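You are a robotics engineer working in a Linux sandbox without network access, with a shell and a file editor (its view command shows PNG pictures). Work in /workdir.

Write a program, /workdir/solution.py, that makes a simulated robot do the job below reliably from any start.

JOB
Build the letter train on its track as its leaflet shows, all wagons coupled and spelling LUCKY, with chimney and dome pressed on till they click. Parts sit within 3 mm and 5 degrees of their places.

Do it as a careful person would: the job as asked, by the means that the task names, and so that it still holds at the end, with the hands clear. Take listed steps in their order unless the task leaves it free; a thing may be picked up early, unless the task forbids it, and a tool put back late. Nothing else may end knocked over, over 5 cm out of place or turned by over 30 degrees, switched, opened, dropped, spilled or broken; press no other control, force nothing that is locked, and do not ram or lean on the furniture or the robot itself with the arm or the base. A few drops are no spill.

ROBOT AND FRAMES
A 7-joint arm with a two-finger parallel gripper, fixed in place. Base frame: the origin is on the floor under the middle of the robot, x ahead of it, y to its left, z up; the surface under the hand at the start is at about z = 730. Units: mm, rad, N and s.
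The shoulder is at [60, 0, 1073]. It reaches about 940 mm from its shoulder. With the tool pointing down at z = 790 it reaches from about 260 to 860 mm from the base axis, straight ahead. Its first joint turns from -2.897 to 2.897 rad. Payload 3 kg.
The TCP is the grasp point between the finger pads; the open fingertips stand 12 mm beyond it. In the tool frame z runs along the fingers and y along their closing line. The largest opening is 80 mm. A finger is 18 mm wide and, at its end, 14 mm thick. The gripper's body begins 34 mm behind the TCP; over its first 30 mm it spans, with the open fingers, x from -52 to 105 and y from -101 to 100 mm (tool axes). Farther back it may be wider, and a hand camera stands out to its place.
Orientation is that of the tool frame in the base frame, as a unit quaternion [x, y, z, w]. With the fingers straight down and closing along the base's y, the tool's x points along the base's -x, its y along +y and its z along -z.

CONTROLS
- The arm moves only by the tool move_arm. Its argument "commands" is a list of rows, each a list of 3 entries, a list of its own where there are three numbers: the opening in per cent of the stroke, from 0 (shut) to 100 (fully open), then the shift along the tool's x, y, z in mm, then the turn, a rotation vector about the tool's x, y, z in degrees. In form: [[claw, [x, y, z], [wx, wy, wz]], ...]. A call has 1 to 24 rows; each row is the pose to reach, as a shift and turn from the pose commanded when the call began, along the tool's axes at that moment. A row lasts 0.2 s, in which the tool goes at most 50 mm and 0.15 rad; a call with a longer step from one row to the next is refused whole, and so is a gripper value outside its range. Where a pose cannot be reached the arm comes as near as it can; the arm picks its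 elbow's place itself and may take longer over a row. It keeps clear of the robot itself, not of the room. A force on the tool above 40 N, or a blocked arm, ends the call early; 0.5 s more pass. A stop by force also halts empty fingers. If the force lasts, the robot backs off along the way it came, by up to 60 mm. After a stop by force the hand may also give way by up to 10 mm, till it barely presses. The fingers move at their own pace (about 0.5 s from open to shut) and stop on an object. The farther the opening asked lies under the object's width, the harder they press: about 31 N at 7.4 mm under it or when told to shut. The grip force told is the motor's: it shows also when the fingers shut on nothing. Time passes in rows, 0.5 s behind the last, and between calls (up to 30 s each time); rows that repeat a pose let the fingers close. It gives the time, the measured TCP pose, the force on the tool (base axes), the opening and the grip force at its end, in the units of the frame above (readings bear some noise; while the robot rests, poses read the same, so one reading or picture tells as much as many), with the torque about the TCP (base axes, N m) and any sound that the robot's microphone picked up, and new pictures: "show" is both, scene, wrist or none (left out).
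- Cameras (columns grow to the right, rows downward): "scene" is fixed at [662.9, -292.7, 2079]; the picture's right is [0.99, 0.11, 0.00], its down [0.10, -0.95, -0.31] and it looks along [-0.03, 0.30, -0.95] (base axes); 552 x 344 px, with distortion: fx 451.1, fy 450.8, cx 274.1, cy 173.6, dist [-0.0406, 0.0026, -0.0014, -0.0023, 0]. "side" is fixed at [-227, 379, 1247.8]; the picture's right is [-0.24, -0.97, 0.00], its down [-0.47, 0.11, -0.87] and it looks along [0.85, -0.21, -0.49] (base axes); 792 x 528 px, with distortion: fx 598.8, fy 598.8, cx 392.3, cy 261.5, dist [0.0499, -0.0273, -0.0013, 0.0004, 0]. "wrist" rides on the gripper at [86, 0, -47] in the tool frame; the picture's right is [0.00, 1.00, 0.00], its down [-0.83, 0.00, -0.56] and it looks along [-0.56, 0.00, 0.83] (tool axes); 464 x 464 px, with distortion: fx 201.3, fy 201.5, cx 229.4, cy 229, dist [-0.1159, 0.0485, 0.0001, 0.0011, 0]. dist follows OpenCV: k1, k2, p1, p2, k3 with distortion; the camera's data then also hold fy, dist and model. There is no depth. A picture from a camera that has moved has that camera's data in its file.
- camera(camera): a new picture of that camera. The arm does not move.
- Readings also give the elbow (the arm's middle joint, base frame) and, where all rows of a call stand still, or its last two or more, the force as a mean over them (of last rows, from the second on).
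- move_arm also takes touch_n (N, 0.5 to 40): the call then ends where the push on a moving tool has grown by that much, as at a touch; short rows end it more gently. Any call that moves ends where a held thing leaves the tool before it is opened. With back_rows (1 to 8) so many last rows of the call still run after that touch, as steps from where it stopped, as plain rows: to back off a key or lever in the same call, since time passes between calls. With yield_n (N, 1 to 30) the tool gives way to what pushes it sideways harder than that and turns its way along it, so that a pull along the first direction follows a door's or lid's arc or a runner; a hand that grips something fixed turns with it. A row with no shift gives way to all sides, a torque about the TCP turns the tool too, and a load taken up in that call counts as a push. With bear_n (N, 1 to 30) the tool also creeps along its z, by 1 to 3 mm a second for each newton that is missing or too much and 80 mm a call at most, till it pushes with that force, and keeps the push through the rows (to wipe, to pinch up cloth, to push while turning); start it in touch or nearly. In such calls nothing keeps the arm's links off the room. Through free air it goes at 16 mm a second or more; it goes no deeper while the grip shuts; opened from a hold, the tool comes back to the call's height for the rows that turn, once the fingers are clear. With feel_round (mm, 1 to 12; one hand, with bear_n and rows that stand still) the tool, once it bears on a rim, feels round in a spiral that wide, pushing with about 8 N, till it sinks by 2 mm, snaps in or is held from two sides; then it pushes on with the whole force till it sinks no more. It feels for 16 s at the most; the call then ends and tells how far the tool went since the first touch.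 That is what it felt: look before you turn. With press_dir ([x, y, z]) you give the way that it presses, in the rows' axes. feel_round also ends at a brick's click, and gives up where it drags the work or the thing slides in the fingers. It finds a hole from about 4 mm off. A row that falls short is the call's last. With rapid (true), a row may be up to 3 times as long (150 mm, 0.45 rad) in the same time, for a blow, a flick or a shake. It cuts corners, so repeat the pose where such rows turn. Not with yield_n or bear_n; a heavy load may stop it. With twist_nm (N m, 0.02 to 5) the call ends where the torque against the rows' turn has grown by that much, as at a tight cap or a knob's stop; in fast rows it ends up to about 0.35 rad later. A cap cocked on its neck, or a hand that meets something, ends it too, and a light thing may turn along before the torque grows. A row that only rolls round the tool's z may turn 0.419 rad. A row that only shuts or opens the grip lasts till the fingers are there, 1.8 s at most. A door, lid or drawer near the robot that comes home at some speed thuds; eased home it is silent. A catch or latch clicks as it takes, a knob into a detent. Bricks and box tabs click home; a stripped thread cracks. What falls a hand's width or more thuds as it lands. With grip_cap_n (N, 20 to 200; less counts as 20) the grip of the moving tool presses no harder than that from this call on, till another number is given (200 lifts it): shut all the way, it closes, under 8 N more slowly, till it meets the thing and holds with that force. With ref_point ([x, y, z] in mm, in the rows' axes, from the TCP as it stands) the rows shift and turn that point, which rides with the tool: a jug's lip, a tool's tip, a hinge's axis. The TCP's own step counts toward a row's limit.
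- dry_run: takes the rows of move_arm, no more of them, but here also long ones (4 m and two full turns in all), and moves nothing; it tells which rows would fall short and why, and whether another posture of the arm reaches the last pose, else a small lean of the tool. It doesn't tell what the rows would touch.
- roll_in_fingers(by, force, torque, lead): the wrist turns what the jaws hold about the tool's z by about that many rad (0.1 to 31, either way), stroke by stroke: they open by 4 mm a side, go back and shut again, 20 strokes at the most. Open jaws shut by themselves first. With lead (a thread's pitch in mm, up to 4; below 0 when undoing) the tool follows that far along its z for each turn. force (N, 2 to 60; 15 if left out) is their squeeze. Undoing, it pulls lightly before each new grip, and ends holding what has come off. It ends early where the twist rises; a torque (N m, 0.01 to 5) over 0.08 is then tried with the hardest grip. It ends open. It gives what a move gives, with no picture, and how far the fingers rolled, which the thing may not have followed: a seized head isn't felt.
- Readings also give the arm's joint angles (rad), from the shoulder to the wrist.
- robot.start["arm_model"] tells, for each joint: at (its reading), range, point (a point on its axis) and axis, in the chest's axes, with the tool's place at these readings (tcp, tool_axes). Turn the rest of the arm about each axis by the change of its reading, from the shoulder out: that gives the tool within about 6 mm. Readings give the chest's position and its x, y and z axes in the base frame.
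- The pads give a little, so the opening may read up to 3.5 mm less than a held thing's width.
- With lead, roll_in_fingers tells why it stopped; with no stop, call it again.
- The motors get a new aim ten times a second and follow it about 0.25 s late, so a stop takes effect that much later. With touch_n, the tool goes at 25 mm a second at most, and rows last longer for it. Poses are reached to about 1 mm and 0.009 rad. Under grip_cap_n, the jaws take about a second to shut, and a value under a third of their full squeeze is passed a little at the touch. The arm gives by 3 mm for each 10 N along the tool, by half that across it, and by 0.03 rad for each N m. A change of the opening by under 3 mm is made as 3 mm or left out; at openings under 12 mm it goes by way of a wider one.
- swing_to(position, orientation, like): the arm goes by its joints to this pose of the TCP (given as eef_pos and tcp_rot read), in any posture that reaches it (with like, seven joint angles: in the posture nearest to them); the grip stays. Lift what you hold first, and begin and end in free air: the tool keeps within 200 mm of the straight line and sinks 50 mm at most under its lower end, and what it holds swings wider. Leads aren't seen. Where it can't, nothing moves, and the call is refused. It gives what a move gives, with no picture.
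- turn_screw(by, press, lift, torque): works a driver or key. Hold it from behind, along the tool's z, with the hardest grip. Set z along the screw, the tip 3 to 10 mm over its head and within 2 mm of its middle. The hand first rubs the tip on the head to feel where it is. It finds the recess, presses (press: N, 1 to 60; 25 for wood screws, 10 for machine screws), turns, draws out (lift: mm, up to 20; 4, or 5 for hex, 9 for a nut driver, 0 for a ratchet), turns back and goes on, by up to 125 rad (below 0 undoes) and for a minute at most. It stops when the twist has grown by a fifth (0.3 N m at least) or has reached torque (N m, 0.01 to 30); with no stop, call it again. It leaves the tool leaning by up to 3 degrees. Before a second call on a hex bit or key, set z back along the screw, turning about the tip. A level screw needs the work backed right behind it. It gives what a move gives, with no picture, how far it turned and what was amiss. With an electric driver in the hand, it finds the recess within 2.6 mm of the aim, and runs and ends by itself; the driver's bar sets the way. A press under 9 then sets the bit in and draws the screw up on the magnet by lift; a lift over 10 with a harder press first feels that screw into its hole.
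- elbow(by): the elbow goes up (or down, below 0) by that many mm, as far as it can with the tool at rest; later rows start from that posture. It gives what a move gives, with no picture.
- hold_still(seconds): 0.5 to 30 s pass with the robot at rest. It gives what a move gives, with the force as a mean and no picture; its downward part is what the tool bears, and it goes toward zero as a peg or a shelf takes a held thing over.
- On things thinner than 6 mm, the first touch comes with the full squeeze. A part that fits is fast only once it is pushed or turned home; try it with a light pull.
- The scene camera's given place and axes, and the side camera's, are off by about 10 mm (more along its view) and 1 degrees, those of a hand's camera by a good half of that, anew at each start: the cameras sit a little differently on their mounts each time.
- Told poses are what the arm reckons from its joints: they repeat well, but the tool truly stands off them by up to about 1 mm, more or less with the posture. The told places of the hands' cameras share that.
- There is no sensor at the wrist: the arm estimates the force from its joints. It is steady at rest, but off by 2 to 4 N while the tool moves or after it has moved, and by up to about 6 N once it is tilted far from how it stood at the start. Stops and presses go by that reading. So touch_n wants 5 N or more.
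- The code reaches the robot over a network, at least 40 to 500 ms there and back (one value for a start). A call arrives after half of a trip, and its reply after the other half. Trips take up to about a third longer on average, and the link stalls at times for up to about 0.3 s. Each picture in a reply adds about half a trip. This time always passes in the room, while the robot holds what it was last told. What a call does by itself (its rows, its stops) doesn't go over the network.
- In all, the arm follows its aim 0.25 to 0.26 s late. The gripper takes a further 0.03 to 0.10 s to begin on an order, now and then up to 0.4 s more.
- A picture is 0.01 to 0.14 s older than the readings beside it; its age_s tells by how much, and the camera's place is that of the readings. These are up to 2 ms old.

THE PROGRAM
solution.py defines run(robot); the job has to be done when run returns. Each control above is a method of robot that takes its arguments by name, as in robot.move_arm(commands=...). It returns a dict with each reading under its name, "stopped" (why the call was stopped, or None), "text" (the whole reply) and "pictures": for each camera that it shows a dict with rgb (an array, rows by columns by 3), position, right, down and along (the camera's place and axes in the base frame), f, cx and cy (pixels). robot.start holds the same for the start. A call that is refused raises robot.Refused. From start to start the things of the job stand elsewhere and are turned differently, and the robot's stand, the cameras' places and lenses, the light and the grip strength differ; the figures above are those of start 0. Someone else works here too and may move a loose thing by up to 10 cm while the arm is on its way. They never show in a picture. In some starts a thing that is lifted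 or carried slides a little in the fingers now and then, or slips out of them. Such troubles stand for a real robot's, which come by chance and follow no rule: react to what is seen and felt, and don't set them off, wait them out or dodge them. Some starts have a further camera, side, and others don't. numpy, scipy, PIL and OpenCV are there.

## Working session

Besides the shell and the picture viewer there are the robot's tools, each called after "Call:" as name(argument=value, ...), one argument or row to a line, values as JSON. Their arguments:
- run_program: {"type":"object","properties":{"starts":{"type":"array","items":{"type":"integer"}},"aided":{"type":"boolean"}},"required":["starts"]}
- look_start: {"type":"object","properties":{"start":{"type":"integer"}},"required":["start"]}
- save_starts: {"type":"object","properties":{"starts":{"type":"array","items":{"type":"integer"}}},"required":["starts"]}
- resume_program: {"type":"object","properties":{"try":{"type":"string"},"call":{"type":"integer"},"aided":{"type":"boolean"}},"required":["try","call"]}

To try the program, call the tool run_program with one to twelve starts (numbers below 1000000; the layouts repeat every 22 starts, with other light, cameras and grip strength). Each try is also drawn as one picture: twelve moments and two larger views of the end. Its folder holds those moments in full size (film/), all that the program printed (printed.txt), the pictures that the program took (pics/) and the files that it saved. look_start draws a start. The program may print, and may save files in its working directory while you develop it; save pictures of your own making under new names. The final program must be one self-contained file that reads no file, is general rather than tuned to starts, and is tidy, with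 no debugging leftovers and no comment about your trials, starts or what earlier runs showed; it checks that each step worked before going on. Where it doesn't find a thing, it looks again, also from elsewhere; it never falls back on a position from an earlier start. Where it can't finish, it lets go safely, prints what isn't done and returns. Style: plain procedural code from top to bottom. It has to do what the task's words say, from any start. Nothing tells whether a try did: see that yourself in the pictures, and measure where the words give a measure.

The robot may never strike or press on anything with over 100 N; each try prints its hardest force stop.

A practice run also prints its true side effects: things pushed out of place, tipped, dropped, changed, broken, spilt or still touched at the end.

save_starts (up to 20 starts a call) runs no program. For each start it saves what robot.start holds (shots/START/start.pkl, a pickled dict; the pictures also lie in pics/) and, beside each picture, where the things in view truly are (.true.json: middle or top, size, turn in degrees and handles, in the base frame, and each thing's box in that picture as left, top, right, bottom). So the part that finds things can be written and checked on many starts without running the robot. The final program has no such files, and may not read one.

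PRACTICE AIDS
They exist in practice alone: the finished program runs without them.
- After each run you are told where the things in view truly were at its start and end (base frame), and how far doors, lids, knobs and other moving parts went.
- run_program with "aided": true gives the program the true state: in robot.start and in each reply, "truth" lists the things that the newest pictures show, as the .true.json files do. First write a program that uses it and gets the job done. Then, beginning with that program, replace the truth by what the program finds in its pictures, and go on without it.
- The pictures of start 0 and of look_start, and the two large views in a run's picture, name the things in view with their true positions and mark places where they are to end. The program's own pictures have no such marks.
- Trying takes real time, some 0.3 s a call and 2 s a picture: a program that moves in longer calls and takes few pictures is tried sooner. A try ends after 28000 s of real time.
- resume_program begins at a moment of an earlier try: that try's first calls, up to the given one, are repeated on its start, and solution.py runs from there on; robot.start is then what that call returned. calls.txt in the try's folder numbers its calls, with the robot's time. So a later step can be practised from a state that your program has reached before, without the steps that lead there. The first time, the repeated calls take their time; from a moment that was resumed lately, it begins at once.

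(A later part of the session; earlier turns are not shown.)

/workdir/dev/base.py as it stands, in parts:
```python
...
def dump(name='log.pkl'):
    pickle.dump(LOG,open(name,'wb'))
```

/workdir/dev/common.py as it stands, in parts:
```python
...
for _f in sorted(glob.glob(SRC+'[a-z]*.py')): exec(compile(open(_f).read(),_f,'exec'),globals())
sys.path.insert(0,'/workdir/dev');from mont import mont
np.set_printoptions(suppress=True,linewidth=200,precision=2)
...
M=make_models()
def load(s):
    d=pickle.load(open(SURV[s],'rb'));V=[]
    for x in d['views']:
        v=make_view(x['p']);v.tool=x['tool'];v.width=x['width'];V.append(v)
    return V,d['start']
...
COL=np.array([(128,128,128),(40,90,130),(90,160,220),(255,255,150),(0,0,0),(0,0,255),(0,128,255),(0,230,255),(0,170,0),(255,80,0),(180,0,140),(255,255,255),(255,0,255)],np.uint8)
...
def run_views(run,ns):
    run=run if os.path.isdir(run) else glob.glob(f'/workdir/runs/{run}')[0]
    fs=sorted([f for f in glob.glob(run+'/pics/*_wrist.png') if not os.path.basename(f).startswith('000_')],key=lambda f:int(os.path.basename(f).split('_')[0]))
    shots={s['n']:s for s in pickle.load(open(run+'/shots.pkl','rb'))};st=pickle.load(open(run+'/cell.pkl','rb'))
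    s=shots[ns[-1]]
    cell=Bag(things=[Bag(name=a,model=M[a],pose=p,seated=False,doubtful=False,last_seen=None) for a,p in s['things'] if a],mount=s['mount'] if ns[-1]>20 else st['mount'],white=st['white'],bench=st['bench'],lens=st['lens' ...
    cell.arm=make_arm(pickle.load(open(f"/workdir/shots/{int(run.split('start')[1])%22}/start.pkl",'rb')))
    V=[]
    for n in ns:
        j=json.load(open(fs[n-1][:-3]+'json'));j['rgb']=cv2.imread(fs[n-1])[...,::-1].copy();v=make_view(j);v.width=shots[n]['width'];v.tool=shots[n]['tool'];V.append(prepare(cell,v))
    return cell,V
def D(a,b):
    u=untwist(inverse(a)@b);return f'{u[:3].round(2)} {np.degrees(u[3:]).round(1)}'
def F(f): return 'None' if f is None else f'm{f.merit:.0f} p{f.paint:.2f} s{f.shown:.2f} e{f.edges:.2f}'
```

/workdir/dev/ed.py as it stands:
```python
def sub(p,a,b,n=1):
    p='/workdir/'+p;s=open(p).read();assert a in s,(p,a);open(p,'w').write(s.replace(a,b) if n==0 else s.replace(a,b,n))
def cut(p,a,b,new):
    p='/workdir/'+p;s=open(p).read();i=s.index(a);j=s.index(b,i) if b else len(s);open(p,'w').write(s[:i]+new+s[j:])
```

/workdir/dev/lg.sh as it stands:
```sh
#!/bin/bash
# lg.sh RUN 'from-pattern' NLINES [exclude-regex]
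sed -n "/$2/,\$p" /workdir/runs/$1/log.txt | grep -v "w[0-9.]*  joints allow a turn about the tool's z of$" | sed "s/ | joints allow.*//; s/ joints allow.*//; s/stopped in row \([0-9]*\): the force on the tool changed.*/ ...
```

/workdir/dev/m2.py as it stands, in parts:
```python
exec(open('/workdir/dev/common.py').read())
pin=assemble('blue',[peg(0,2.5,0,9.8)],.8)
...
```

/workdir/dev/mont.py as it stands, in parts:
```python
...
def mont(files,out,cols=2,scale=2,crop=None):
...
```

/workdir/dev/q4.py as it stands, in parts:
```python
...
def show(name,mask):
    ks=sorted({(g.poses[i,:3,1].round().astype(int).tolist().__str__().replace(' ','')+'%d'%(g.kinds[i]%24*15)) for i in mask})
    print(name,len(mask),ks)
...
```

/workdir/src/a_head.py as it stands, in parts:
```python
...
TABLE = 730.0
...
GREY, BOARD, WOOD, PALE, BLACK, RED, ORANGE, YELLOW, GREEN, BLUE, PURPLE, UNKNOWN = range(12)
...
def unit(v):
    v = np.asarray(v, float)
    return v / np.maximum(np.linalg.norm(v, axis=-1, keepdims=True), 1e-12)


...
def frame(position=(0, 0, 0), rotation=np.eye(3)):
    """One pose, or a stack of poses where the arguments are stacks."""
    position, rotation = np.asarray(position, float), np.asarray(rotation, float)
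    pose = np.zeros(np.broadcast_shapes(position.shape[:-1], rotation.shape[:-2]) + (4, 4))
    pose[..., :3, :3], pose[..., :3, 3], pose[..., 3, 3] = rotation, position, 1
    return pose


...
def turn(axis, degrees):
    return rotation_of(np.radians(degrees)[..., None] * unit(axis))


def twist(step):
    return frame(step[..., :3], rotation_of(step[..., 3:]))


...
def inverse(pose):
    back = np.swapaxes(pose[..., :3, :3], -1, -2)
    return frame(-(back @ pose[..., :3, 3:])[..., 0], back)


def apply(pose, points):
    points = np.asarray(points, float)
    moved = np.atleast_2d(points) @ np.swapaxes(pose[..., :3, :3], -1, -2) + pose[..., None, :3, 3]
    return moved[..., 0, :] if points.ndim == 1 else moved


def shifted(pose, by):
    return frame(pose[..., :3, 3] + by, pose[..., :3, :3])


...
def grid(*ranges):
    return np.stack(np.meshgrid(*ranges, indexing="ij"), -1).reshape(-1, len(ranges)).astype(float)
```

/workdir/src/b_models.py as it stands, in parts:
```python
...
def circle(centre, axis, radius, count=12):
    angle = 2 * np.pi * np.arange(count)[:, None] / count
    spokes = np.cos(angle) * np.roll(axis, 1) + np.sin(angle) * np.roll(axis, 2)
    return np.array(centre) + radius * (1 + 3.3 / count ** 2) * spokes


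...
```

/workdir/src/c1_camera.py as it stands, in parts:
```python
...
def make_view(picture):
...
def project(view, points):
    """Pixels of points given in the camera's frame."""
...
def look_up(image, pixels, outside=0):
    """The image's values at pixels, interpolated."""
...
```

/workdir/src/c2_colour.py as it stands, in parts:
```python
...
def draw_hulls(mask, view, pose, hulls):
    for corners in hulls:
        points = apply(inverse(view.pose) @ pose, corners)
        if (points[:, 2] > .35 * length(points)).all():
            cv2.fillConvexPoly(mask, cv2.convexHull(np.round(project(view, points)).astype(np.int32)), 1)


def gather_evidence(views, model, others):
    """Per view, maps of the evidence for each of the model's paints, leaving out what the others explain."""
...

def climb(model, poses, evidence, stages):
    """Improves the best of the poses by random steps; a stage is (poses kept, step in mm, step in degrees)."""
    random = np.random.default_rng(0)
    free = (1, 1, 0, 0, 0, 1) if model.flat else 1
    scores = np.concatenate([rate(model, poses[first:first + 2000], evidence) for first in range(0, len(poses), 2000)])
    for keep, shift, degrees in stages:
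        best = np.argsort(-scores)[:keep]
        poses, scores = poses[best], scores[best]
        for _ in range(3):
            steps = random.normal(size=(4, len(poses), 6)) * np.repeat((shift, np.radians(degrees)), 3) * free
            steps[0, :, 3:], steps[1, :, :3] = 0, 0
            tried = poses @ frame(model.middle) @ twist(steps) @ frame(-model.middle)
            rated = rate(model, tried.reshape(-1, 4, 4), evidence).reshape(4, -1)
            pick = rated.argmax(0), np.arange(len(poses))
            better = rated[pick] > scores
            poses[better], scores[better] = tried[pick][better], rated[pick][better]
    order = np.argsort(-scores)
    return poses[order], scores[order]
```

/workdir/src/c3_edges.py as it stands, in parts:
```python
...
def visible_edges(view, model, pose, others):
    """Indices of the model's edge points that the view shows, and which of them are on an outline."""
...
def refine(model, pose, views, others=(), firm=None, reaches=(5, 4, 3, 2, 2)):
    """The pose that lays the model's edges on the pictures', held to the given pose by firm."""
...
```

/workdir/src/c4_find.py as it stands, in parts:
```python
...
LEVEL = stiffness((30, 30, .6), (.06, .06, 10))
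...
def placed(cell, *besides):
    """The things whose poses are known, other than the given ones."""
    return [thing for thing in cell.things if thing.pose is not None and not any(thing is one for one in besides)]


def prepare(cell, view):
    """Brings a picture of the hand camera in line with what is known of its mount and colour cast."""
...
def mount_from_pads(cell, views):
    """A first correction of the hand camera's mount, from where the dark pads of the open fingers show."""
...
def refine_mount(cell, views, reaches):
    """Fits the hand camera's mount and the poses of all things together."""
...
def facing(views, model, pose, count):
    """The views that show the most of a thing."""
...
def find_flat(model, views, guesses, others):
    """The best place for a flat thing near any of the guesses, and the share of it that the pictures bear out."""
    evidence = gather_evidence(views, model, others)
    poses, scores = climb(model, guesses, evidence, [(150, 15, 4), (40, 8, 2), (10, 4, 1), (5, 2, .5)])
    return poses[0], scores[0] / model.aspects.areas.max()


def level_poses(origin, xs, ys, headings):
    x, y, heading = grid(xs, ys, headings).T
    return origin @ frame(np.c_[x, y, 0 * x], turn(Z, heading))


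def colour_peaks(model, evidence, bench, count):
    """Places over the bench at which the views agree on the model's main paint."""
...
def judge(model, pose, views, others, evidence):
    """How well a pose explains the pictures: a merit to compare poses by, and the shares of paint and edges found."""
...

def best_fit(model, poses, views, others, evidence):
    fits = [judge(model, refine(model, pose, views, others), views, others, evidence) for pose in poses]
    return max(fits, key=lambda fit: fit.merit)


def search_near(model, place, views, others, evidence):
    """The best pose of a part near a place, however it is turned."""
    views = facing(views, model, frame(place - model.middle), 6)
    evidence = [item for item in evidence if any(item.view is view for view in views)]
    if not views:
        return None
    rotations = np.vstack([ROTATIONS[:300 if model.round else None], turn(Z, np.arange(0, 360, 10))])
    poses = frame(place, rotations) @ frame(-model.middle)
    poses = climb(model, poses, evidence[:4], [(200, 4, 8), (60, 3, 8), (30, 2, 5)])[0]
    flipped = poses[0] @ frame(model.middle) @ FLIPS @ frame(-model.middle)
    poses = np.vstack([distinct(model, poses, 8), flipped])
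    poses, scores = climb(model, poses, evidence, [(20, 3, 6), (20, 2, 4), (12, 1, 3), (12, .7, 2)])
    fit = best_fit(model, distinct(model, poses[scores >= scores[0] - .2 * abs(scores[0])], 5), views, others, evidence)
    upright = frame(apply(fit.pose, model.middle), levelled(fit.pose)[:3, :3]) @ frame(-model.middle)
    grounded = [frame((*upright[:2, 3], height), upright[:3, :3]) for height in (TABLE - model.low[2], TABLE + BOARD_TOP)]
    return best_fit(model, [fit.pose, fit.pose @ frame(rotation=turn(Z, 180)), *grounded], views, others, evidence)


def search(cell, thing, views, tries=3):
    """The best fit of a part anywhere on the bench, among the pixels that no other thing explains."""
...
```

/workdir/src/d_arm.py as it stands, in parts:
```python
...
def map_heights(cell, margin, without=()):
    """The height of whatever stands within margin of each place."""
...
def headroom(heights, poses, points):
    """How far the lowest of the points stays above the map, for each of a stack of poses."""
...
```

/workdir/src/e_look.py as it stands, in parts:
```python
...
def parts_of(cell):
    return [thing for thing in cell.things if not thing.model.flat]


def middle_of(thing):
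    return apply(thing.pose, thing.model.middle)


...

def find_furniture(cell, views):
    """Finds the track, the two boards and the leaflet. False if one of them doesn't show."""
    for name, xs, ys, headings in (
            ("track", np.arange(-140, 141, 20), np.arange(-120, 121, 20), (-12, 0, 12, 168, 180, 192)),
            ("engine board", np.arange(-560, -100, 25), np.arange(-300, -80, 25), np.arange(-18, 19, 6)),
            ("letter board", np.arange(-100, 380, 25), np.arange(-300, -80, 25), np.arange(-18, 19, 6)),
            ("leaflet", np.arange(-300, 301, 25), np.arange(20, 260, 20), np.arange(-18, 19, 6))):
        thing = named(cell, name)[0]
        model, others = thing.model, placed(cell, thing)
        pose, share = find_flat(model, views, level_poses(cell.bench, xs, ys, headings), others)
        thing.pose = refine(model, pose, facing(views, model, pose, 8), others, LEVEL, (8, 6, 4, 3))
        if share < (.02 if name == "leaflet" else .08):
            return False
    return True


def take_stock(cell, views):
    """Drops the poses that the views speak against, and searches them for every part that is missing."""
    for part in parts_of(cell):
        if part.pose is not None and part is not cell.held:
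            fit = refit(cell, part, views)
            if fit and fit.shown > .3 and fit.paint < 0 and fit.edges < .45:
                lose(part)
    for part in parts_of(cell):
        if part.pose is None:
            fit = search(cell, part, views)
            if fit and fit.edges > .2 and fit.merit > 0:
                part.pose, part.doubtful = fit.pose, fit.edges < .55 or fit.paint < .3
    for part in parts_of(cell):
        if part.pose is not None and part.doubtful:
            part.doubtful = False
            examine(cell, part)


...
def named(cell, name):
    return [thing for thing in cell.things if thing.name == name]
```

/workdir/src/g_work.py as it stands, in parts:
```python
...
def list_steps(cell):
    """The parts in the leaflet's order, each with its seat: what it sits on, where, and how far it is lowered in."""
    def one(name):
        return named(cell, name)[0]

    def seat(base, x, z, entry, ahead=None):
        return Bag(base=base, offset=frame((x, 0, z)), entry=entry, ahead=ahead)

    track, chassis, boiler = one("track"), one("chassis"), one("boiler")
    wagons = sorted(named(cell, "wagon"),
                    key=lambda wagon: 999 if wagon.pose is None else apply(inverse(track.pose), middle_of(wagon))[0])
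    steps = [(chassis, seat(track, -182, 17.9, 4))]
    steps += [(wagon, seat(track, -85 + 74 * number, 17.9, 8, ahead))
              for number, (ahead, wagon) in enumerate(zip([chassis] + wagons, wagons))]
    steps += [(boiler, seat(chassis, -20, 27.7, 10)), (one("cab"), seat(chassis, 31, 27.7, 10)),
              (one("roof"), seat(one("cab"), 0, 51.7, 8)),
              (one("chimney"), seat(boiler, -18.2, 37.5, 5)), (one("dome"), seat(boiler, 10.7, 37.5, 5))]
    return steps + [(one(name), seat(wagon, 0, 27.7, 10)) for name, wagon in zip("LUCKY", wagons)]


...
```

View /tmp/v.png

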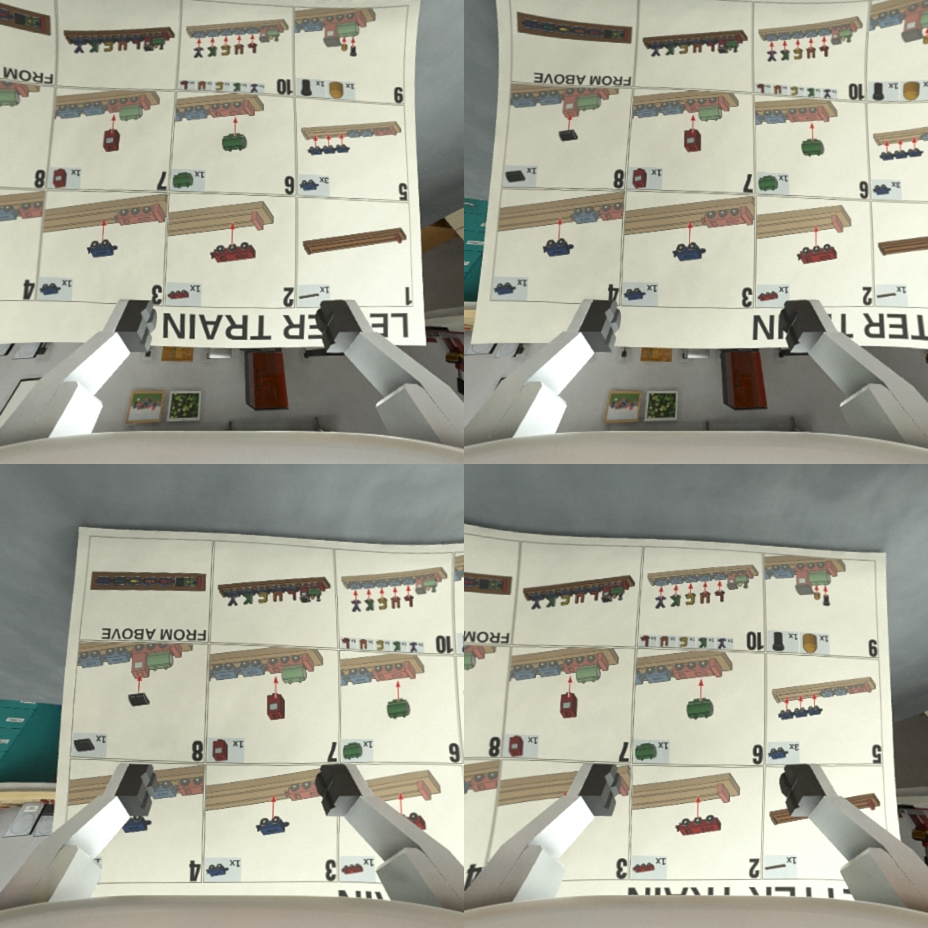

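```bash
cd /workdir && cat > dev/pv.py <<'E'
# usage: pv.py RUNDIR n1 n2 ... [-o overlay] [-z zoom crop] [-l labels] [-t NAME crop round that thing] -> /tmp/v.png
from common import *
rd=sys.argv[1]; ns=[int(a) for a in sys.argv[2:] if a.isdigit()]
rd=rd if os.path.isdir(rd) else glob.glob(f'/workdir/runs/{rd}')[0]
ims=[];A=sys.argv
for n in ns:
    cell,(v,)=run_views(rd,[n]);k=3 if '-z' in A or '-t' in A else 1
    im=cv2.resize(v.raw[...,::-1],None,fx=k,fy=k,interpolation=cv2.INTER_CUBIC)
    if '-o' in A:
        T=placed(cell)
        for t in T:
            idx,_=visible_edges(v,t.model,t.pose,[o for o in T if o is not t])
            for p in project(v,apply(inverse(v.pose)@t.pose,t.model.edges.points[idx])): cv2.circle(im,tuple(((p+.5)*k-.5).round().astype(int).tolist()),0 if k==1 else 1,(255,255,0),-1)
    lab=cv2.resize(COL[v.labels],None,fx=k,fy=k,interpolation=cv2.INTER_NEAREST)
    for x in [im]+[lab]*('-l' in A):
        if '-t' in A:
            t=named(cell,A[A.index('-t')+1])[0];c=project(v,apply(inverse(v.pose),middle_of(t)));a,b=np.clip(c-70,0,324).astype(int)*3;x=x[b:b+420,a:a+420]
        elif k==3: x=x[165*3:375*3,125*3:335*3]
        x=x.copy();cv2.putText(x,str(n),(5,20),0,.7,(255,255,255),2);ims.append(x)
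c=min(len(ims),2 if '-z' in A or ('-l' in A and '-t' not in A) else 3)
while len(ims)%c: ims.append(ims[0]*0)
cv2.imwrite('/tmp/v.png',np.vstack([np.hstack(ims[i:i+c]) for i in range(0,len(ims),c)]))
E
python - <<'E'
import sys;sys.path.insert(0,'/workdir/dev')
from ed import *
sub('dev/common.py',"v=make_view(j);v.width","v=make_view(j);v.raw=j['rgb'];v.width")
E
python dev/pv.py 015_start16 7 10 -l
```

```text
(no output)
```

View /tmp/v.png

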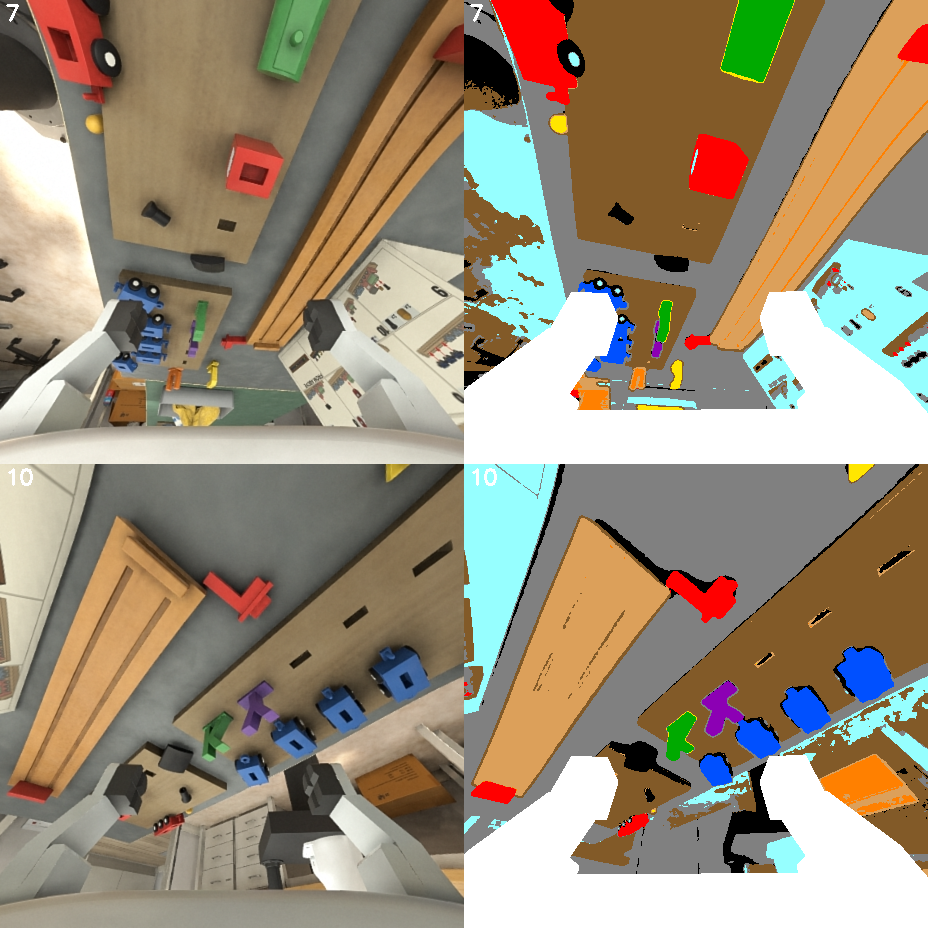

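```bash
cd /workdir && grep -h "^mount" runs/015_start16/log.txt; cat > dev/d1.py <<'E'
from common import *
cell,V=run_views('015_start16',list(range(1,16)))
for t in cell.things[:4]: print(t.name,D(cell.bench,t.pose))
for v in V: print(apply(inverse(cell.bench),v.pose[:3,3]).round(),end=' ')
w=named(cell,'wagon')[0];others=placed(cell,w);ev=gather_evidence(V,w.model,others)
H=map_heights(cell,4,[w])
for p in colour_peaks(w.model,ev,cell.bench,3):
    f=search_near(w.model,p,V,others,ev);print(p,F(f),f.pose[:3,3],headroom(H,f.pose[None],w.model.probes.points))
E
python dev/d1.py
```

```text
mount [ 2.81 -0.9   0.3 ] [0.1 0.  0.2] white [-0.   -0.07] [('track', '[-11.17  -1.16  -0.02] [ 0.1  0.  -0.2]'), ('engine board', '[-153.28 -199.92   -1.  ] [ 0.   0.  -2.8]'), ('letter board', '[-125.67 -201.32   -1.17] [ 0.1 -0.1 -2.8]'), ('leaflet', '[146.23  75.9    2.15] [-0.  -0.  -1.5]')]
[-408. -314.  223.] [-290.  -75.  224.] [-488.  -50.  259.] [-224.   17.  224.] [ -97. -243.  224.] [-385. -225.  223.] [-195. -183.  224.] [  80. -275.  225.] [ 23.   8. 224.] [301. -41. 224.] [ 207. -314.  223.] [   7. -139.  224.] [ 214. -139.  224.] [ 453. -300.  223.] [443. -58. 260.] Traceback (most recent call last):
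  File "/workdir/dev/d1.py", line 5, in <module>
    w=named(cell,'wagon')[0];others=placed(cell,w);ev=gather_evidence(V,w.model,others)
      ~~~~~~~~~~~~~~~~~~~^^^
IndexError: list index out of range
```

```bash
cd /workdir && cat > dev/d1.py <<'E'
from common import *
cell,V=run_views('015_start0',[19,21,22,23,24,25])
L=named(cell,'leaflet')[0].pose;up=L[:3,:3]@unit((0,141,263));right=L[:3,0]
ims=[]
for v,(x,h) in zip(V,((152,42),(-165,35),(-70,118),(25,200),(25,118),(-70,200))):
    g=grid(np.arange(30,-30,-.2),np.arange(-55,55,.2));P=L[:3,3]+(x+g[:,1:])*right+(h+g[:,:1])*up
    im=look_up(v.raw.astype(np.float32),project(v,apply(inverse(v.pose),P))).reshape(300,550,3);ims.append(im[...,::-1].astype(np.uint8))
    cv2.imwrite(f'/tmp/leaf{len(ims)}.png',ims[-1])
mont(ims,'/tmp/v.png',2,1)
E
python dev/d1.py
```

```text
(no output)
```

View /tmp/v.png

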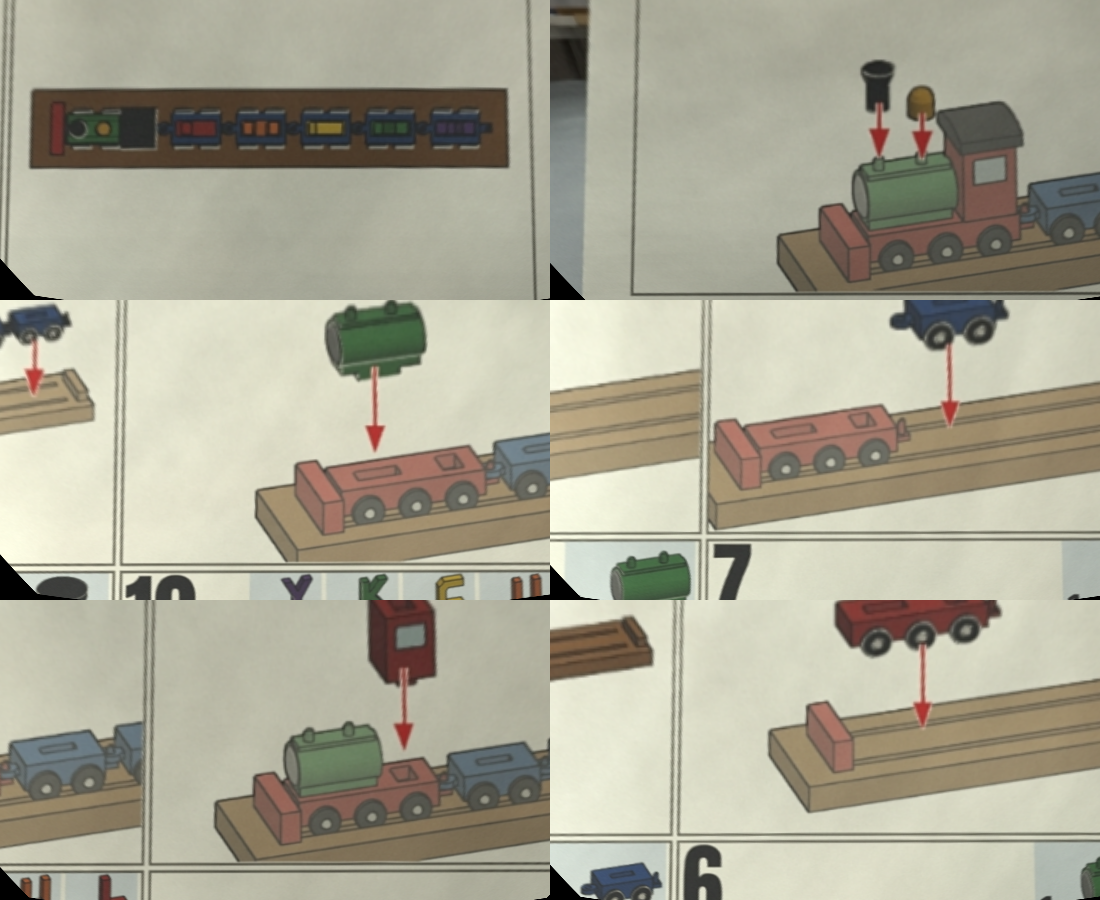

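```bash
cd /workdir && cat > dev/d1.py <<'E'
from common import *
from scipy.optimize import least_squares
cell,V=run_views('015_start0',[19,20])
L=named(cell,'leaflet')[0].pose;up=L[:3,:3]@unit((0,141,263));right=L[:3,0]
g=grid(np.arange(16,-8,-.08),np.arange(-52,50,.08));P=L[:3,3]+(152+g[:,1:])*right+(42+g[:,:1])*up
im=np.mean([look_up(v.raw.astype(np.float32),project(v,apply(inverse(v.pose),P))).reshape(300,-1,3) for v in V],0)
im=(im/255)**.6*255
cv2.imwrite('/tmp/v.png',im[...,::-1]);np.save('/tmp/top.npy',im)
G=im.sum(2)
def minima(row,h=3):
    p=ndimage.gaussian_filter1d(G[row-h:row+h+1].mean(0),1);d=ndimage.gaussian_filter1d(p,2.5,order=2)
    i=np.flatnonzero((d==ndimage.maximum_filter1d(d,9))&(d>.45));return [(int(a),round(float(d[a]),1)) for a in i]
for r in (75,100,118,170): print(r,minima(r))
E
python dev/d1.py
```

```text
75 [(44, 4.3), (1225, 4.3)]
100 [(44, 4.6), (90, 1.5), (122, 1.6), (143, 0.6), (196, 0.6), (268, 1.3), (345, 2.0), (362, 0.7), (396, 0.7), (462, 0.8), (500, 0.5), (515, 0.7), (557, 0.9), (596, 0.5), (612, 0.7), (623, 1.1), (678, 0.5), (719, 1.1), (759, 0.6), (773, 0.6), (785, 1.3), (838, 0.8), (881, 1.1), (935, 0.5), (947, 1.1), (1000, 0.6), (1043, 1.5), (1097, 0.6), (1108, 1.0), (1147, 0.6), (1163, 1.0), (1226, 4.8)]
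118 [(43, 5.0), (90, 1.8), (127, 1.2), (266, 0.6), (345, 2.8), (362, 1.7), (391, 1.9), (514, 1.5), (553, 2.1), (674, 1.5), (715, 1.7), (836, 2.0), (876, 1.7), (997, 2.0), (1039, 1.7), (1159, 1.4), (1226, 4.5)]
170 [(42, 5.1), (89, 1.7), (124, 1.6), (141, 0.6), (179, 0.8), (261, 0.9), (344, 3.1), (361, 1.8), (390, 1.5), (512, 1.8), (552, 1.5), (675, 1.7), (714, 1.5), (837, 1.5), (876, 1.9), (999, 1.8), (1039, 1.6), (1160, 1.6), (1228, 4.6)][ WARN:0@1.993] global loadsave.cpp:1063 imwrite_ Unsupported depth image for selected encoder is fallbacked to CV_8U.
```

View /tmp/v.png

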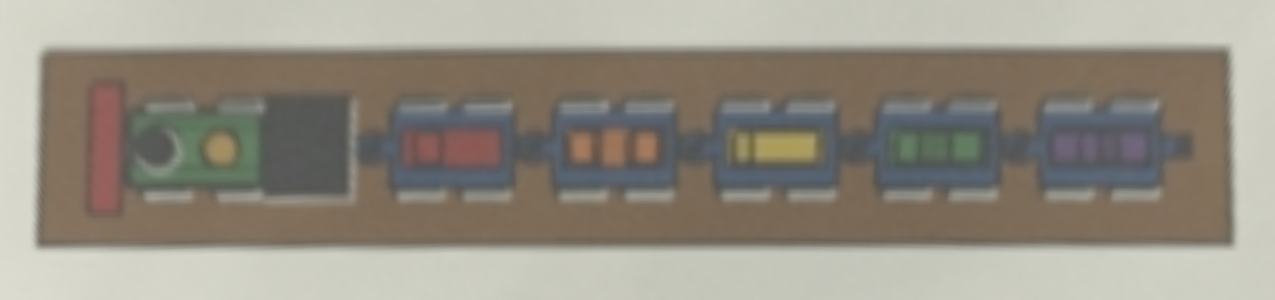

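```bash
cd /workdir
python - <<'E'
import sys;sys.path.insert(0,'/workdir/dev')
from ed import *
sub('src/g_work.py',"seat(track, -182, 17.9, 4)","seat(track, -180.7, 17.9, 4)")
sub('src/g_work.py',"-85 + 74 * number","-83.7 + 74 * number")
cut('src/e_look.py','def find_furniture','def take_stock','''def find_furniture(cell, views):
    """Finds the track, the two boards and the leaflet. False if one of them doesn't show."""
    def find(name, xs, ys, headings=np.arange(-18, 19, 6)):
        thing = named(cell, name)[0]
        model, others = thing.model, placed(cell, thing)
        pose, share = find_flat(model, views, level_poses(cell.bench, xs, ys, headings), others)
        thing.pose = refine(model, pose, facing(views, model, pose, 8), others, LEVEL, (8, 6, 4, 3))
        shares.append(share)
        return apply(inverse(cell.bench), thing.pose[:3, 3])[0]

    shares, xs, ys = [], np.arange(-600, 401, 25), np.arange(-300, -80, 25)
    find("track", np.arange(-140, 141, 20), np.arange(-120, 121, 20), (-12, 0, 12, 168, 180, 192))
    one = find("engine board", xs, ys)
    between = (one + find("engine board", xs[np.abs(xs - one) > 340], ys)) / 2
    find("engine board", between - np.arange(150, 301, 25), ys)
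    find("letter board", between + np.arange(150, 301, 25), ys)
    find("leaflet", np.arange(-300, 301, 25), np.arange(20, 260, 20))
    return min(shares[:-1]) > .08 and shares[-1] > .02


''')
E
grep -n "examine roof\|refit roof\|search roof\|LOSE" runs/015_start16/log.txt | cut -c1-150 | head -20; echo; dev/lg.sh 014_start6 '== roof' 40 'settle\|search [^r]'
```

```text
16:  search roof m196 p0.99 s1.14 e0.17 (array([532., 408., 734.]), array([ 0.54, -0.04,  0.84]))
35:  search roof m-2 p0.12 s0.12 e0.28 (array([238., 513., 742.]), array([-0.69, -0.65, -0.32]))
41:  search roof m73 p0.84 s0.48 e0.34 (array([513., 409., 756.]), array([-0.02, -0.52, -0.85]))
42:  examine roof #64
43:    LOSE roof
50:  search roof m208 p0.96 s1.19 e0.29 (array([488., 359., 733.]), array([0.32, 0.21, 0.92]))
51:  examine roof #76
53:    LOSE roof
60:  search roof m217 p0.99 s1.27 e0.21 (array([526., 399., 734.]), array([ 0.62, -0.06,  0.79]))
61:  examine roof #88
63:    LOSE roof
70:  search roof m-3 p0.24 s0.13 e0.30 (array([866.,  92., 745.]), array([-0.24,  0.64, -0.73]))
76:  search roof m8 p0.64 s0.07 e0.35 (array([893., 205., 740.]), array([ 0.84,  0.26, -0.49]))
82:    LOSE wagon
89:    LOSE wagon
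91:  examine roof #131
93:    LOSE roof
105:  search roof m1 p-0.01 s0.35 e0.36 (array([672., 182., 753.]), array([ 0.62, -0.78, -0.05]))
106:  examine roof #151
108:    LOSE roof

== roof #307 t678 real 837
  look_for #307
    search roof m214 p0.90 s1.28 e0.37 (array([497., 378., 735.]), array([-0.01,  0.06,  1.  ]))
    examine roof #313
      travel True [0.5 0.1] q [ 0.71  0.55 -0.    2.07 -0.    0.55 -3.21] now [-0.1   0.8   0.82  2.01 -0.86  0.77 -2.67]
      LOSE roof
     -> False
    travel True [1.3 0.3] q [ 0.75  0.6   0.    1.63  0.02  0.95 -2.67] now [ 0.09  0.79  0.82  1.6  -0.62  1.06 -2.31]
    search roof m215 p0.97 s1.08 e0.42 (array([498., 375., 744.]), array([-0.45, -0.  , -0.89]))
    examine roof #325
      travel True [0.3 0.2] q [ 0.7   0.53  0.    2.08  0.03  0.56 -2.72] now [-0.2   0.84  0.92  2.01 -0.93  0.83 -2.12]
      LOSE roof
     -> False
    travel True [0.8 0.3] q [ 0.37  0.56  0.    1.7   0.04  0.9  -2.01] now [-0.32  0.76  0.83  1.67 -0.59  1.01 -1.65]
    search roof m198 p0.93 s1.17 e0.34 (array([493., 378., 738.]), array([-0.47,  0.18,  0.87]))
    examine roof #337
      travel True [0.8 0.3] q [ 0.71  0.52  0.    2.14  0.04  0.45 -0.63] now [-0.04  0.7   0.72  2.08 -0.78  0.62 -0.09]
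      travel True [1.3 0.3] q [ 0.71  0.54  0.    2.08  0.03  0.55 -2.71] now [-0.27  0.94  1.01  2.01 -1.06  0.89 -2.05]
      LOSE roof
     -> False
    travel True [1.  0.2] q [ 0.5   0.83  0.    1.24  0.04  1.07 -1.35] now [ 0.    1.01  0.8   1.2  -0.68  1.19 -1.04]
    search roof m339 p0.98 s1.24 e0.73 (array([496., 375., 742.]), array([-0.45,  0.  ,  0.89]))
   -> True
  examine roof #349
    travel True [1.  0.6] q [ 0.7   0.53  0.    2.1   0.06  0.52 -1.97] now [-0.21  0.84  0.92  2.04 -0.95  0.78 -1.32]
    travel True [0.6 0.4] q [ 0.74  0.66 -0.    1.8  -0.11  0.96 -3.37] now [-0.12  1.08  1.05  1.73 -1.    1.32 -2.88]
    refit roof pic120x3 m249 p0.97 s1.10 e0.62 [-0.02  0.46  0.08] [-0.5  0.6 -0.2]
   -> True [496.4 375.4 741.8] up [-0.46 -0.01  0.89] [-0.02  0.46  0.08] [-0.5  0.6 -0.2]
  plan roof cost 3.8 y[0. 1. 0.] z[ 0.5   0.   -0.87] at[ 5.3  0.  11.1] w47.8 o57 tw0 lean 2 q[ 0.7   0.66 -0.    2.07 -0.1   0.39  1.05] p
  pick #355
    refit roof pic121x1 m181 p0.96 s0.68 e0.66 [0.15 0.32 0.27] [ 0.1 -0.3  0.3]
   -> True width 47.3 for 47.8
    refit roof pic122x1 m89 p0.63 s0.26 e0.80 [-0.2   0.54 -0.58] [ 0.1  2.3 -0.2]
    refit roof pic122x1 m90 p0.63 s0.26 e0.80 [-0.12  0.46 -0.65] [-0.2  2.4 -1.1]
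  in hand True [-0.16 -0.5  -0.81] [ 0.  -2.3 -0.2]
  place cab [ 0.  0. 52.] up[-0. -0.  1.] lean 29 q[ 0.88  1.01  0.02  1.15  0.6   1.03 -1.81]
  lower #363
    travel True [1.  0.5] q [ 0.88  1.01  0.02  1.15  0.6   1.03 -1.81] now [ 0.27  1.29  1.05  1.19 -0.5   1.01 -1.34]
      refit roof pic123x1 m103 p0.99 s0.33 e0.69 [-0.87 -0.38  0.27] [ 0.  -1.7  0. ]
      refit roof pic123x1 m111 p0.99 s0.33 e0.76 [-1.88 -0.35  0.48] [-0.  -2.3 -0.5]
```

```bash
cd /workdir && python - <<'E'
import pickle
for r,lo,hi in (('014_start6',312,356),('015_start16',63,96)):
    print([(s['n'],s['call']) for s in pickle.load(open(f'runs/{r}/shots.pkl','rb')) if lo<=s['call']<=hi])
E
cat > dev/d1.py <<'E'
from common import *
ims=[]
for r,ns,P in (('014_start6',[100,101,102],(496.4,375.4,741.8)),('015_start16',[34,35,36],(548,425,742))):
  cell,V=run_views(r,ns)
  for v in V:
    c=project(v,apply(inverse(v.pose),np.array(P,float)));a,b=np.clip(c-75,0,314).astype(int)
    for x in (((v.raw/255.)**.6*255).astype(np.uint8)[...,::-1],COL[v.labels]): ims.append(x[b:b+150,a:a+150])
mont(ims,'/tmp/v.png',4,2)
E
python dev/d1.py
```

```text
[(99, 313), (100, 315), (101, 317), (102, 319), (103, 321), (104, 323), (105, 325), (106, 327), (107, 329), (108, 331), (109, 333), (110, 335), (111, 337), (112, 339), (113, 341), (114, 343), (115, 345), (116, 347), (117, 349), (118, 351), (119, 353), (120, 355)]
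[(30, 64), (31, 66), (32, 68), (33, 70), (34, 72), (35, 74), (36, 76), (37, 78), (38, 80), (39, 82), (40, 84), (41, 86), (42, 88), (43, 90), (44, 92), (45, 94), (46, 96)]
```

View /tmp/v.png

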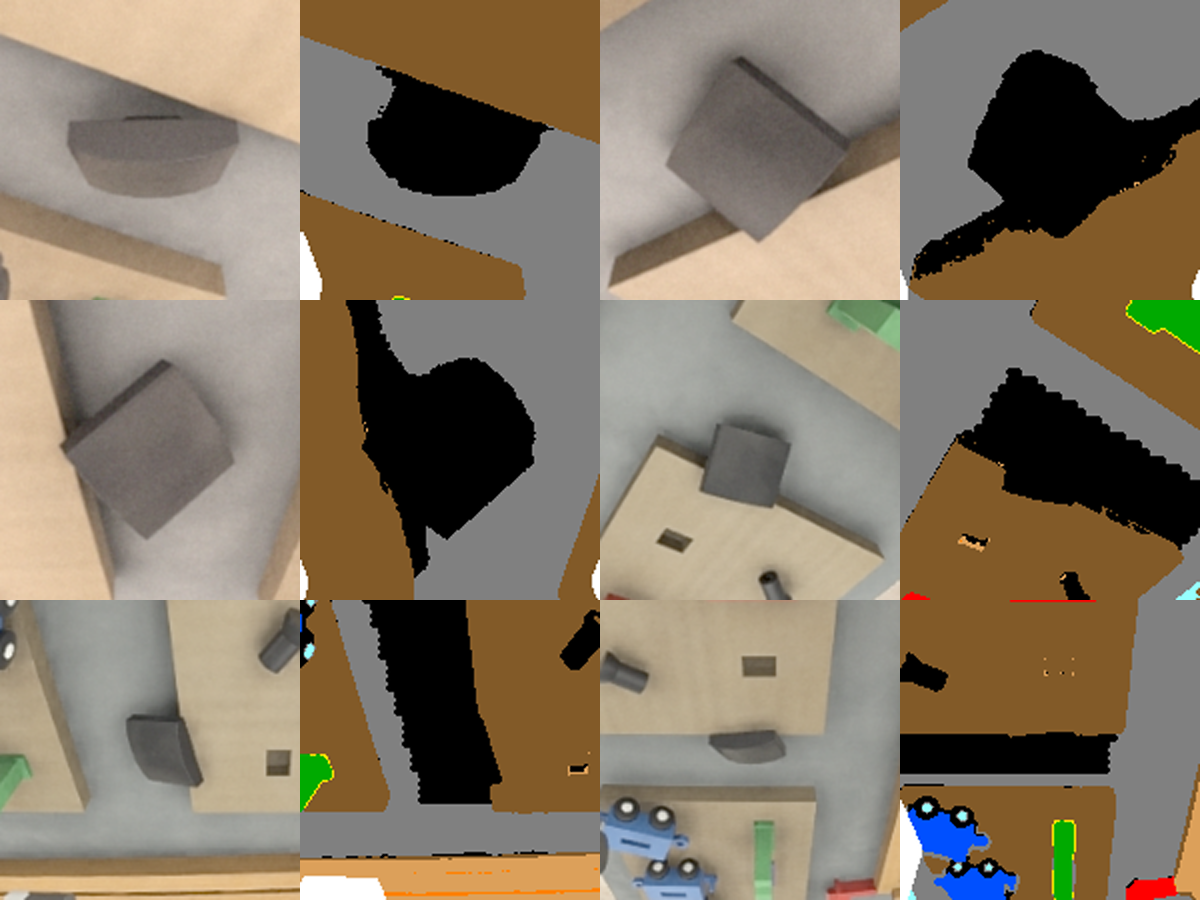

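```bash
cd /workdir && python - <<'E'
import sys;sys.path.insert(0,'/workdir/dev')
from ed import *
sub('src/c4_find.py','''def best_fit(model, poses, views, others, evidence):
    fits = [judge(model, refine(model, pose, views, others), views, others, evidence) for pose in poses]
    return max(fits, key=lambda fit: fit.merit)
''','''def best_fit(model, poses, views, others, evidence, **options):
    fits = [judge(model, refine(model, pose, views, others, **options), views, others, evidence) for pose in poses]
    return max(fits, key=lambda fit: fit.merit)


def polish(model, fit, views, others, evidence):
    """Where the paint fits but the edges don't, as beside a shadow, tries many poses close by."""
    random = np.random.default_rng(0)
    for _ in range(4):
        if fit.edges > .6 or fit.paint < .4:
            break
        flips = frame(rotation=[np.eye(3), turn(Z, 90), turn(X, 180), turn(X + Y, 180)])[random.integers(4, size=12)]
        steps = twist(random.normal(size=(12, 6)) * (2, 2, 2, .2, .2, .2)) @ flips
        poses = fit.pose @ frame(model.middle) @ steps @ frame(-model.middle)
        other = best_fit(model, poses, views, others, evidence, reaches=(10, 8, 6, 4, 3, 2, 2))
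        fit = max(fit, other, key=lambda fit: fit.merit)
    return fit
''')
sub('src/c4_find.py','''    return best_fit(model, [fit.pose, fit.pose @ frame(rotation=turn(Z, 180)), *grounded], views, others, evidence)
''','''    fit = best_fit(model, [fit.pose, fit.pose @ frame(rotation=turn(Z, 180)), *grounded], views, others, evidence)
    return polish(model, fit, views, others, evidence)
''')
E
cat >> dev/common.py <<'E'
def resurvey(run,n=15):
    cell,V=run_views(run,list(range(1,n+1)))
    cell.things=[Bag(name=a,model=M[a],pose=None,seated=False,doubtful=False,last_seen=None) for a in ["track", "engine board", "letter board", "leaflet", "chassis", "cab", "L", "boiler", "K",*["wagon"] * 5, "Y", "C", "dome", "U", "roof", "chimney"]]
    cell.mount=np.eye(4);cell.mount=mount_from_pads(cell,V)
    ok=find_furniture(cell,[prepare(cell,v) for v in V]);refine_mount(cell,V,(5,4,3,3,2,2))
    return cell,[prepare(cell,v) for v in V],ok
E
cat > dev/d1.py <<'E'
from common import *
for ns in ([100,101,102],[106,107,108],[112,113,114],[118,119,120]):
    cell,V=run_views('014_start6',ns);r=named(cell,'roof')[0];o=placed(cell,r);t0=time.time()
    f=search_near(r.model,np.array((497,378,735.)),V,o,gather_evidence(V,r.model,o));print(F(f),apply(f.pose,r.model.middle),f.pose[2,:3],time.time()-t0)
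cell,V,ok=resurvey('015_start16');print(ok,[D(cell.bench,t.pose) for t in cell.things[:4]])
for p in parts_of(cell):
    t0=time.time();f=search(cell,p,V);print(p.name,F(f),round(time.time()-t0,1),end=' | ')
    if f: p.pose=f.pose
print(middle_of(named(cell,'roof')[0]))
pickle.dump(dict(things=[(t.name,t.pose) for t in cell.things],mount=cell.mount,white=cell.white,bench=cell.bench),open('/tmp/cell16.pkl','wb'))
E
python dev/d1.py
```

```text
m257 p0.99 s1.02 e0.70 [496.6  375.53 741.97] [-0.46 -0.    0.89] 2.2475664615631104
m229 p0.97 s1.12 e0.50 [498.9  374.78 740.19] [-0.47 -0.01  0.88] 2.2885847091674805
m196 p0.97 s1.18 e0.28 [497.55 375.49 736.73] [-0.38  0.11  0.92] 2.23016357421875
m185 p0.98 s1.26 e0.15 [495.88 379.32 733.03] [-0.1  -0.12  0.99] 2.194108724594116
True ['[-11.15  -1.18   0.09] [ 0.1  0.  -0.2]', '[-153.27 -199.93   -0.87] [ 0.   0.  -2.8]', '[ 276.05 -221.     -0.85] [ 0.1  0.  -2.8]', '[146.2   75.93   2.13] [-0.   0.  -1.5]']
chassis m773 p0.94 s0.71 e0.90 2.9 | cab m486 p0.99 s0.76 e1.01 1.5 | L m327 p0.99 s1.05 e0.75 0.8 | boiler m351 p0.90 s0.61 e0.68 1.7 | K m296 p0.97 s0.62 e0.76 0.7 | wagon m616 p0.94 s0.95 e0.83 3.0 | wagon m608 p0.95 s0.92 e0.88 2.9 | wagon m586 p0.94 s0.96 e0.79 2.6 | wagon m545 p0.95 s0.96 e0.77 1.5 | wagon m541 p0.93 s0.76 e0.89 0.6 | Y m277 p0.98 s0.57 e0.83 0.8 | C m365 p0.99 s0.85 e0.78 0.8 | dome m18 p-0.14 s0.70 e0.79 3.4 | U m282 p0.71 s0.75 e0.71 0.9 | roof m260 p0.86 s1.01 e0.77 1.5 | chimney m110 p0.69 s0.77 e0.79 3.3 | [539.69 430.6  743.34]
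```

```bash
cd /workdir && cat > dev/d1.py <<'E'
from common import *
cell,V=run_views('014_start6',[100,101,102,106,107,108,112,113,114,118,119,120,121]);r=named(cell,'roof')[0]
true=r.pose
for v in V:
    m=np.zeros((464,464),np.uint8);draw_hulls(m,v,true,r.model.hulls)
    L=np.log(v.image[...,1]+4);ring=cv2.dilate(m,np.ones((41,41)))>0
    g=np.median(L[ring&(v.labels==GREY)]);ins=cv2.erode(m,np.ones((5,5)))>0;sh=ring&(cv2.dilate(m,np.ones((5,5)))==0)&(v.labels==BLACK)
    print(np.percentile(L[ins]-g,[10,50,90]),np.percentile(L[sh]-g,[10,50,90]) if sh.any() else '',ins.sum(),sh.sum())
for k in range(4):
    W=V[3*k:3*k+3];o=placed(cell,r);ev=gather_evidence(W,r.model,o);print(F(judge(r.model,refine(r.model,true,W,o),W,o,ev)))
E
python dev/d1.py
```

```text
[-0.77 -0.68 -0.46] [-0.99 -0.69 -0.41] 2510 656
[-0.86 -0.69 -0.35] [-0.96 -0.77 -0.35] 4159 1031
[-0.78 -0.66 -0.57] [-1.21 -0.61 -0.39] 3815 1187
[-0.86 -0.7  -0.5 ] [-0.8  -0.46 -0.29] 2522 482
[-1.03 -0.84 -0.56] [-1.28 -0.77 -0.43] 3345 1105
[-0.83 -0.71 -0.49] [-1.36 -0.71 -0.38] 3846 1153
[-0.84 -0.68 -0.45] [-0.76 -0.45 -0.31] 2381 478
[-1.16 -0.86 -0.57] [-1.32 -0.77 -0.44] 3594 1201
[-0.81 -0.69 -0.49] [-1.33 -0.69 -0.37] 4239 1204
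[-1.03 -0.91 -0.57] [-0.98 -0.71 -0.43] 2681 1103
[-0.83 -0.69 -0.35] [-1.1  -0.67 -0.37] 4169 1069
[-1.48 -0.6  -0.48] [-1.42 -0.7  -0.41] 2974 1060
[-0.73 -0.64 -0.43] [-0.92 -0.66 -0.41] 3156 853
m257 p0.99 s1.02 e0.70
m260 p0.94 s1.11 e0.69
m251 p0.92 s1.07 e0.69
m249 p0.97 s1.10 e0.62
```

```bash
cd /workdir && python - <<'E'
import sys;sys.path.insert(0,'/workdir/dev')
from ed import *
sub('src/c2_colour.py','''def climb(model''','''def off_table(model, poses):
    """Lifts those of the poses that would sink into the table."""
    lowest = (poses[..., 2, :3] @ model.corners.T).min(-1) + poses[..., 2, 3]
    return poses if model.flat else shifted(poses, np.maximum(TABLE - 1 - lowest, 0)[..., None] * Z)


def climb(model''')
sub('src/c2_colour.py','''    free = (1, 1, 0, 0, 0, 1) if model.flat else 1
''','''    free, poses = (1, 1, 0, 0, 0, 1) if model.flat else 1, off_table(model, poses)
''')
sub('src/c2_colour.py','tried = poses @ frame(model.middle) @ twist(steps) @ frame(-model.middle)','tried = off_table(model, poses @ frame(model.middle) @ twist(steps) @ frame(-model.middle))')
sub('src/c4_find.py','poses = fit.pose @ frame(model.middle) @ steps @ frame(-model.middle)','poses = off_table(model, fit.pose @ frame(model.middle) @ steps @ frame(-model.middle))')
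E
cat > dev/d1.py <<'E'
from common import *
rng=np.random.default_rng(1)
for ns in ([100,101,102],[106,107,108],[112,113,114],[118,119,120]):
  cell,V=run_views('014_start6',ns);r=named(cell,'roof')[0];o=placed(cell,r)
  for k in range(3):
    t0=time.time()
    f=search_near(r.model,np.array((497,378,738.))+rng.normal(size=3)*3,V,o,gather_evidence(V,r.model,o));print(F(f),f.pose[2,2].round(2),round(time.time()-t0,1),end=' | ')
  print()
E
python dev/d1.py
```

```text
m184 p0.98 s1.15 e0.23 0.93 2.1 | m258 p0.98 s1.05 e0.70 0.89 0.4 | m259 p0.98 s1.05 e0.70 0.89 0.4 | 
m270 p0.96 s1.15 e0.68 0.89 0.4 | m269 p0.95 s1.15 e0.68 0.89 0.8 | m270 p0.96 s1.15 e0.68 0.89 0.4 | 
m255 p0.94 s1.07 e0.69 0.89 0.4 | m255 p0.94 s1.07 e0.69 0.89 0.4 | m251 p0.94 s1.07 e0.67 0.89 0.4 | 
m249 p0.97 s1.10 e0.62 0.89 0.4 | m246 p0.97 s1.08 e0.62 0.89 0.8 | m249 p0.97 s1.10 e0.62 0.89 0.8 | 
```

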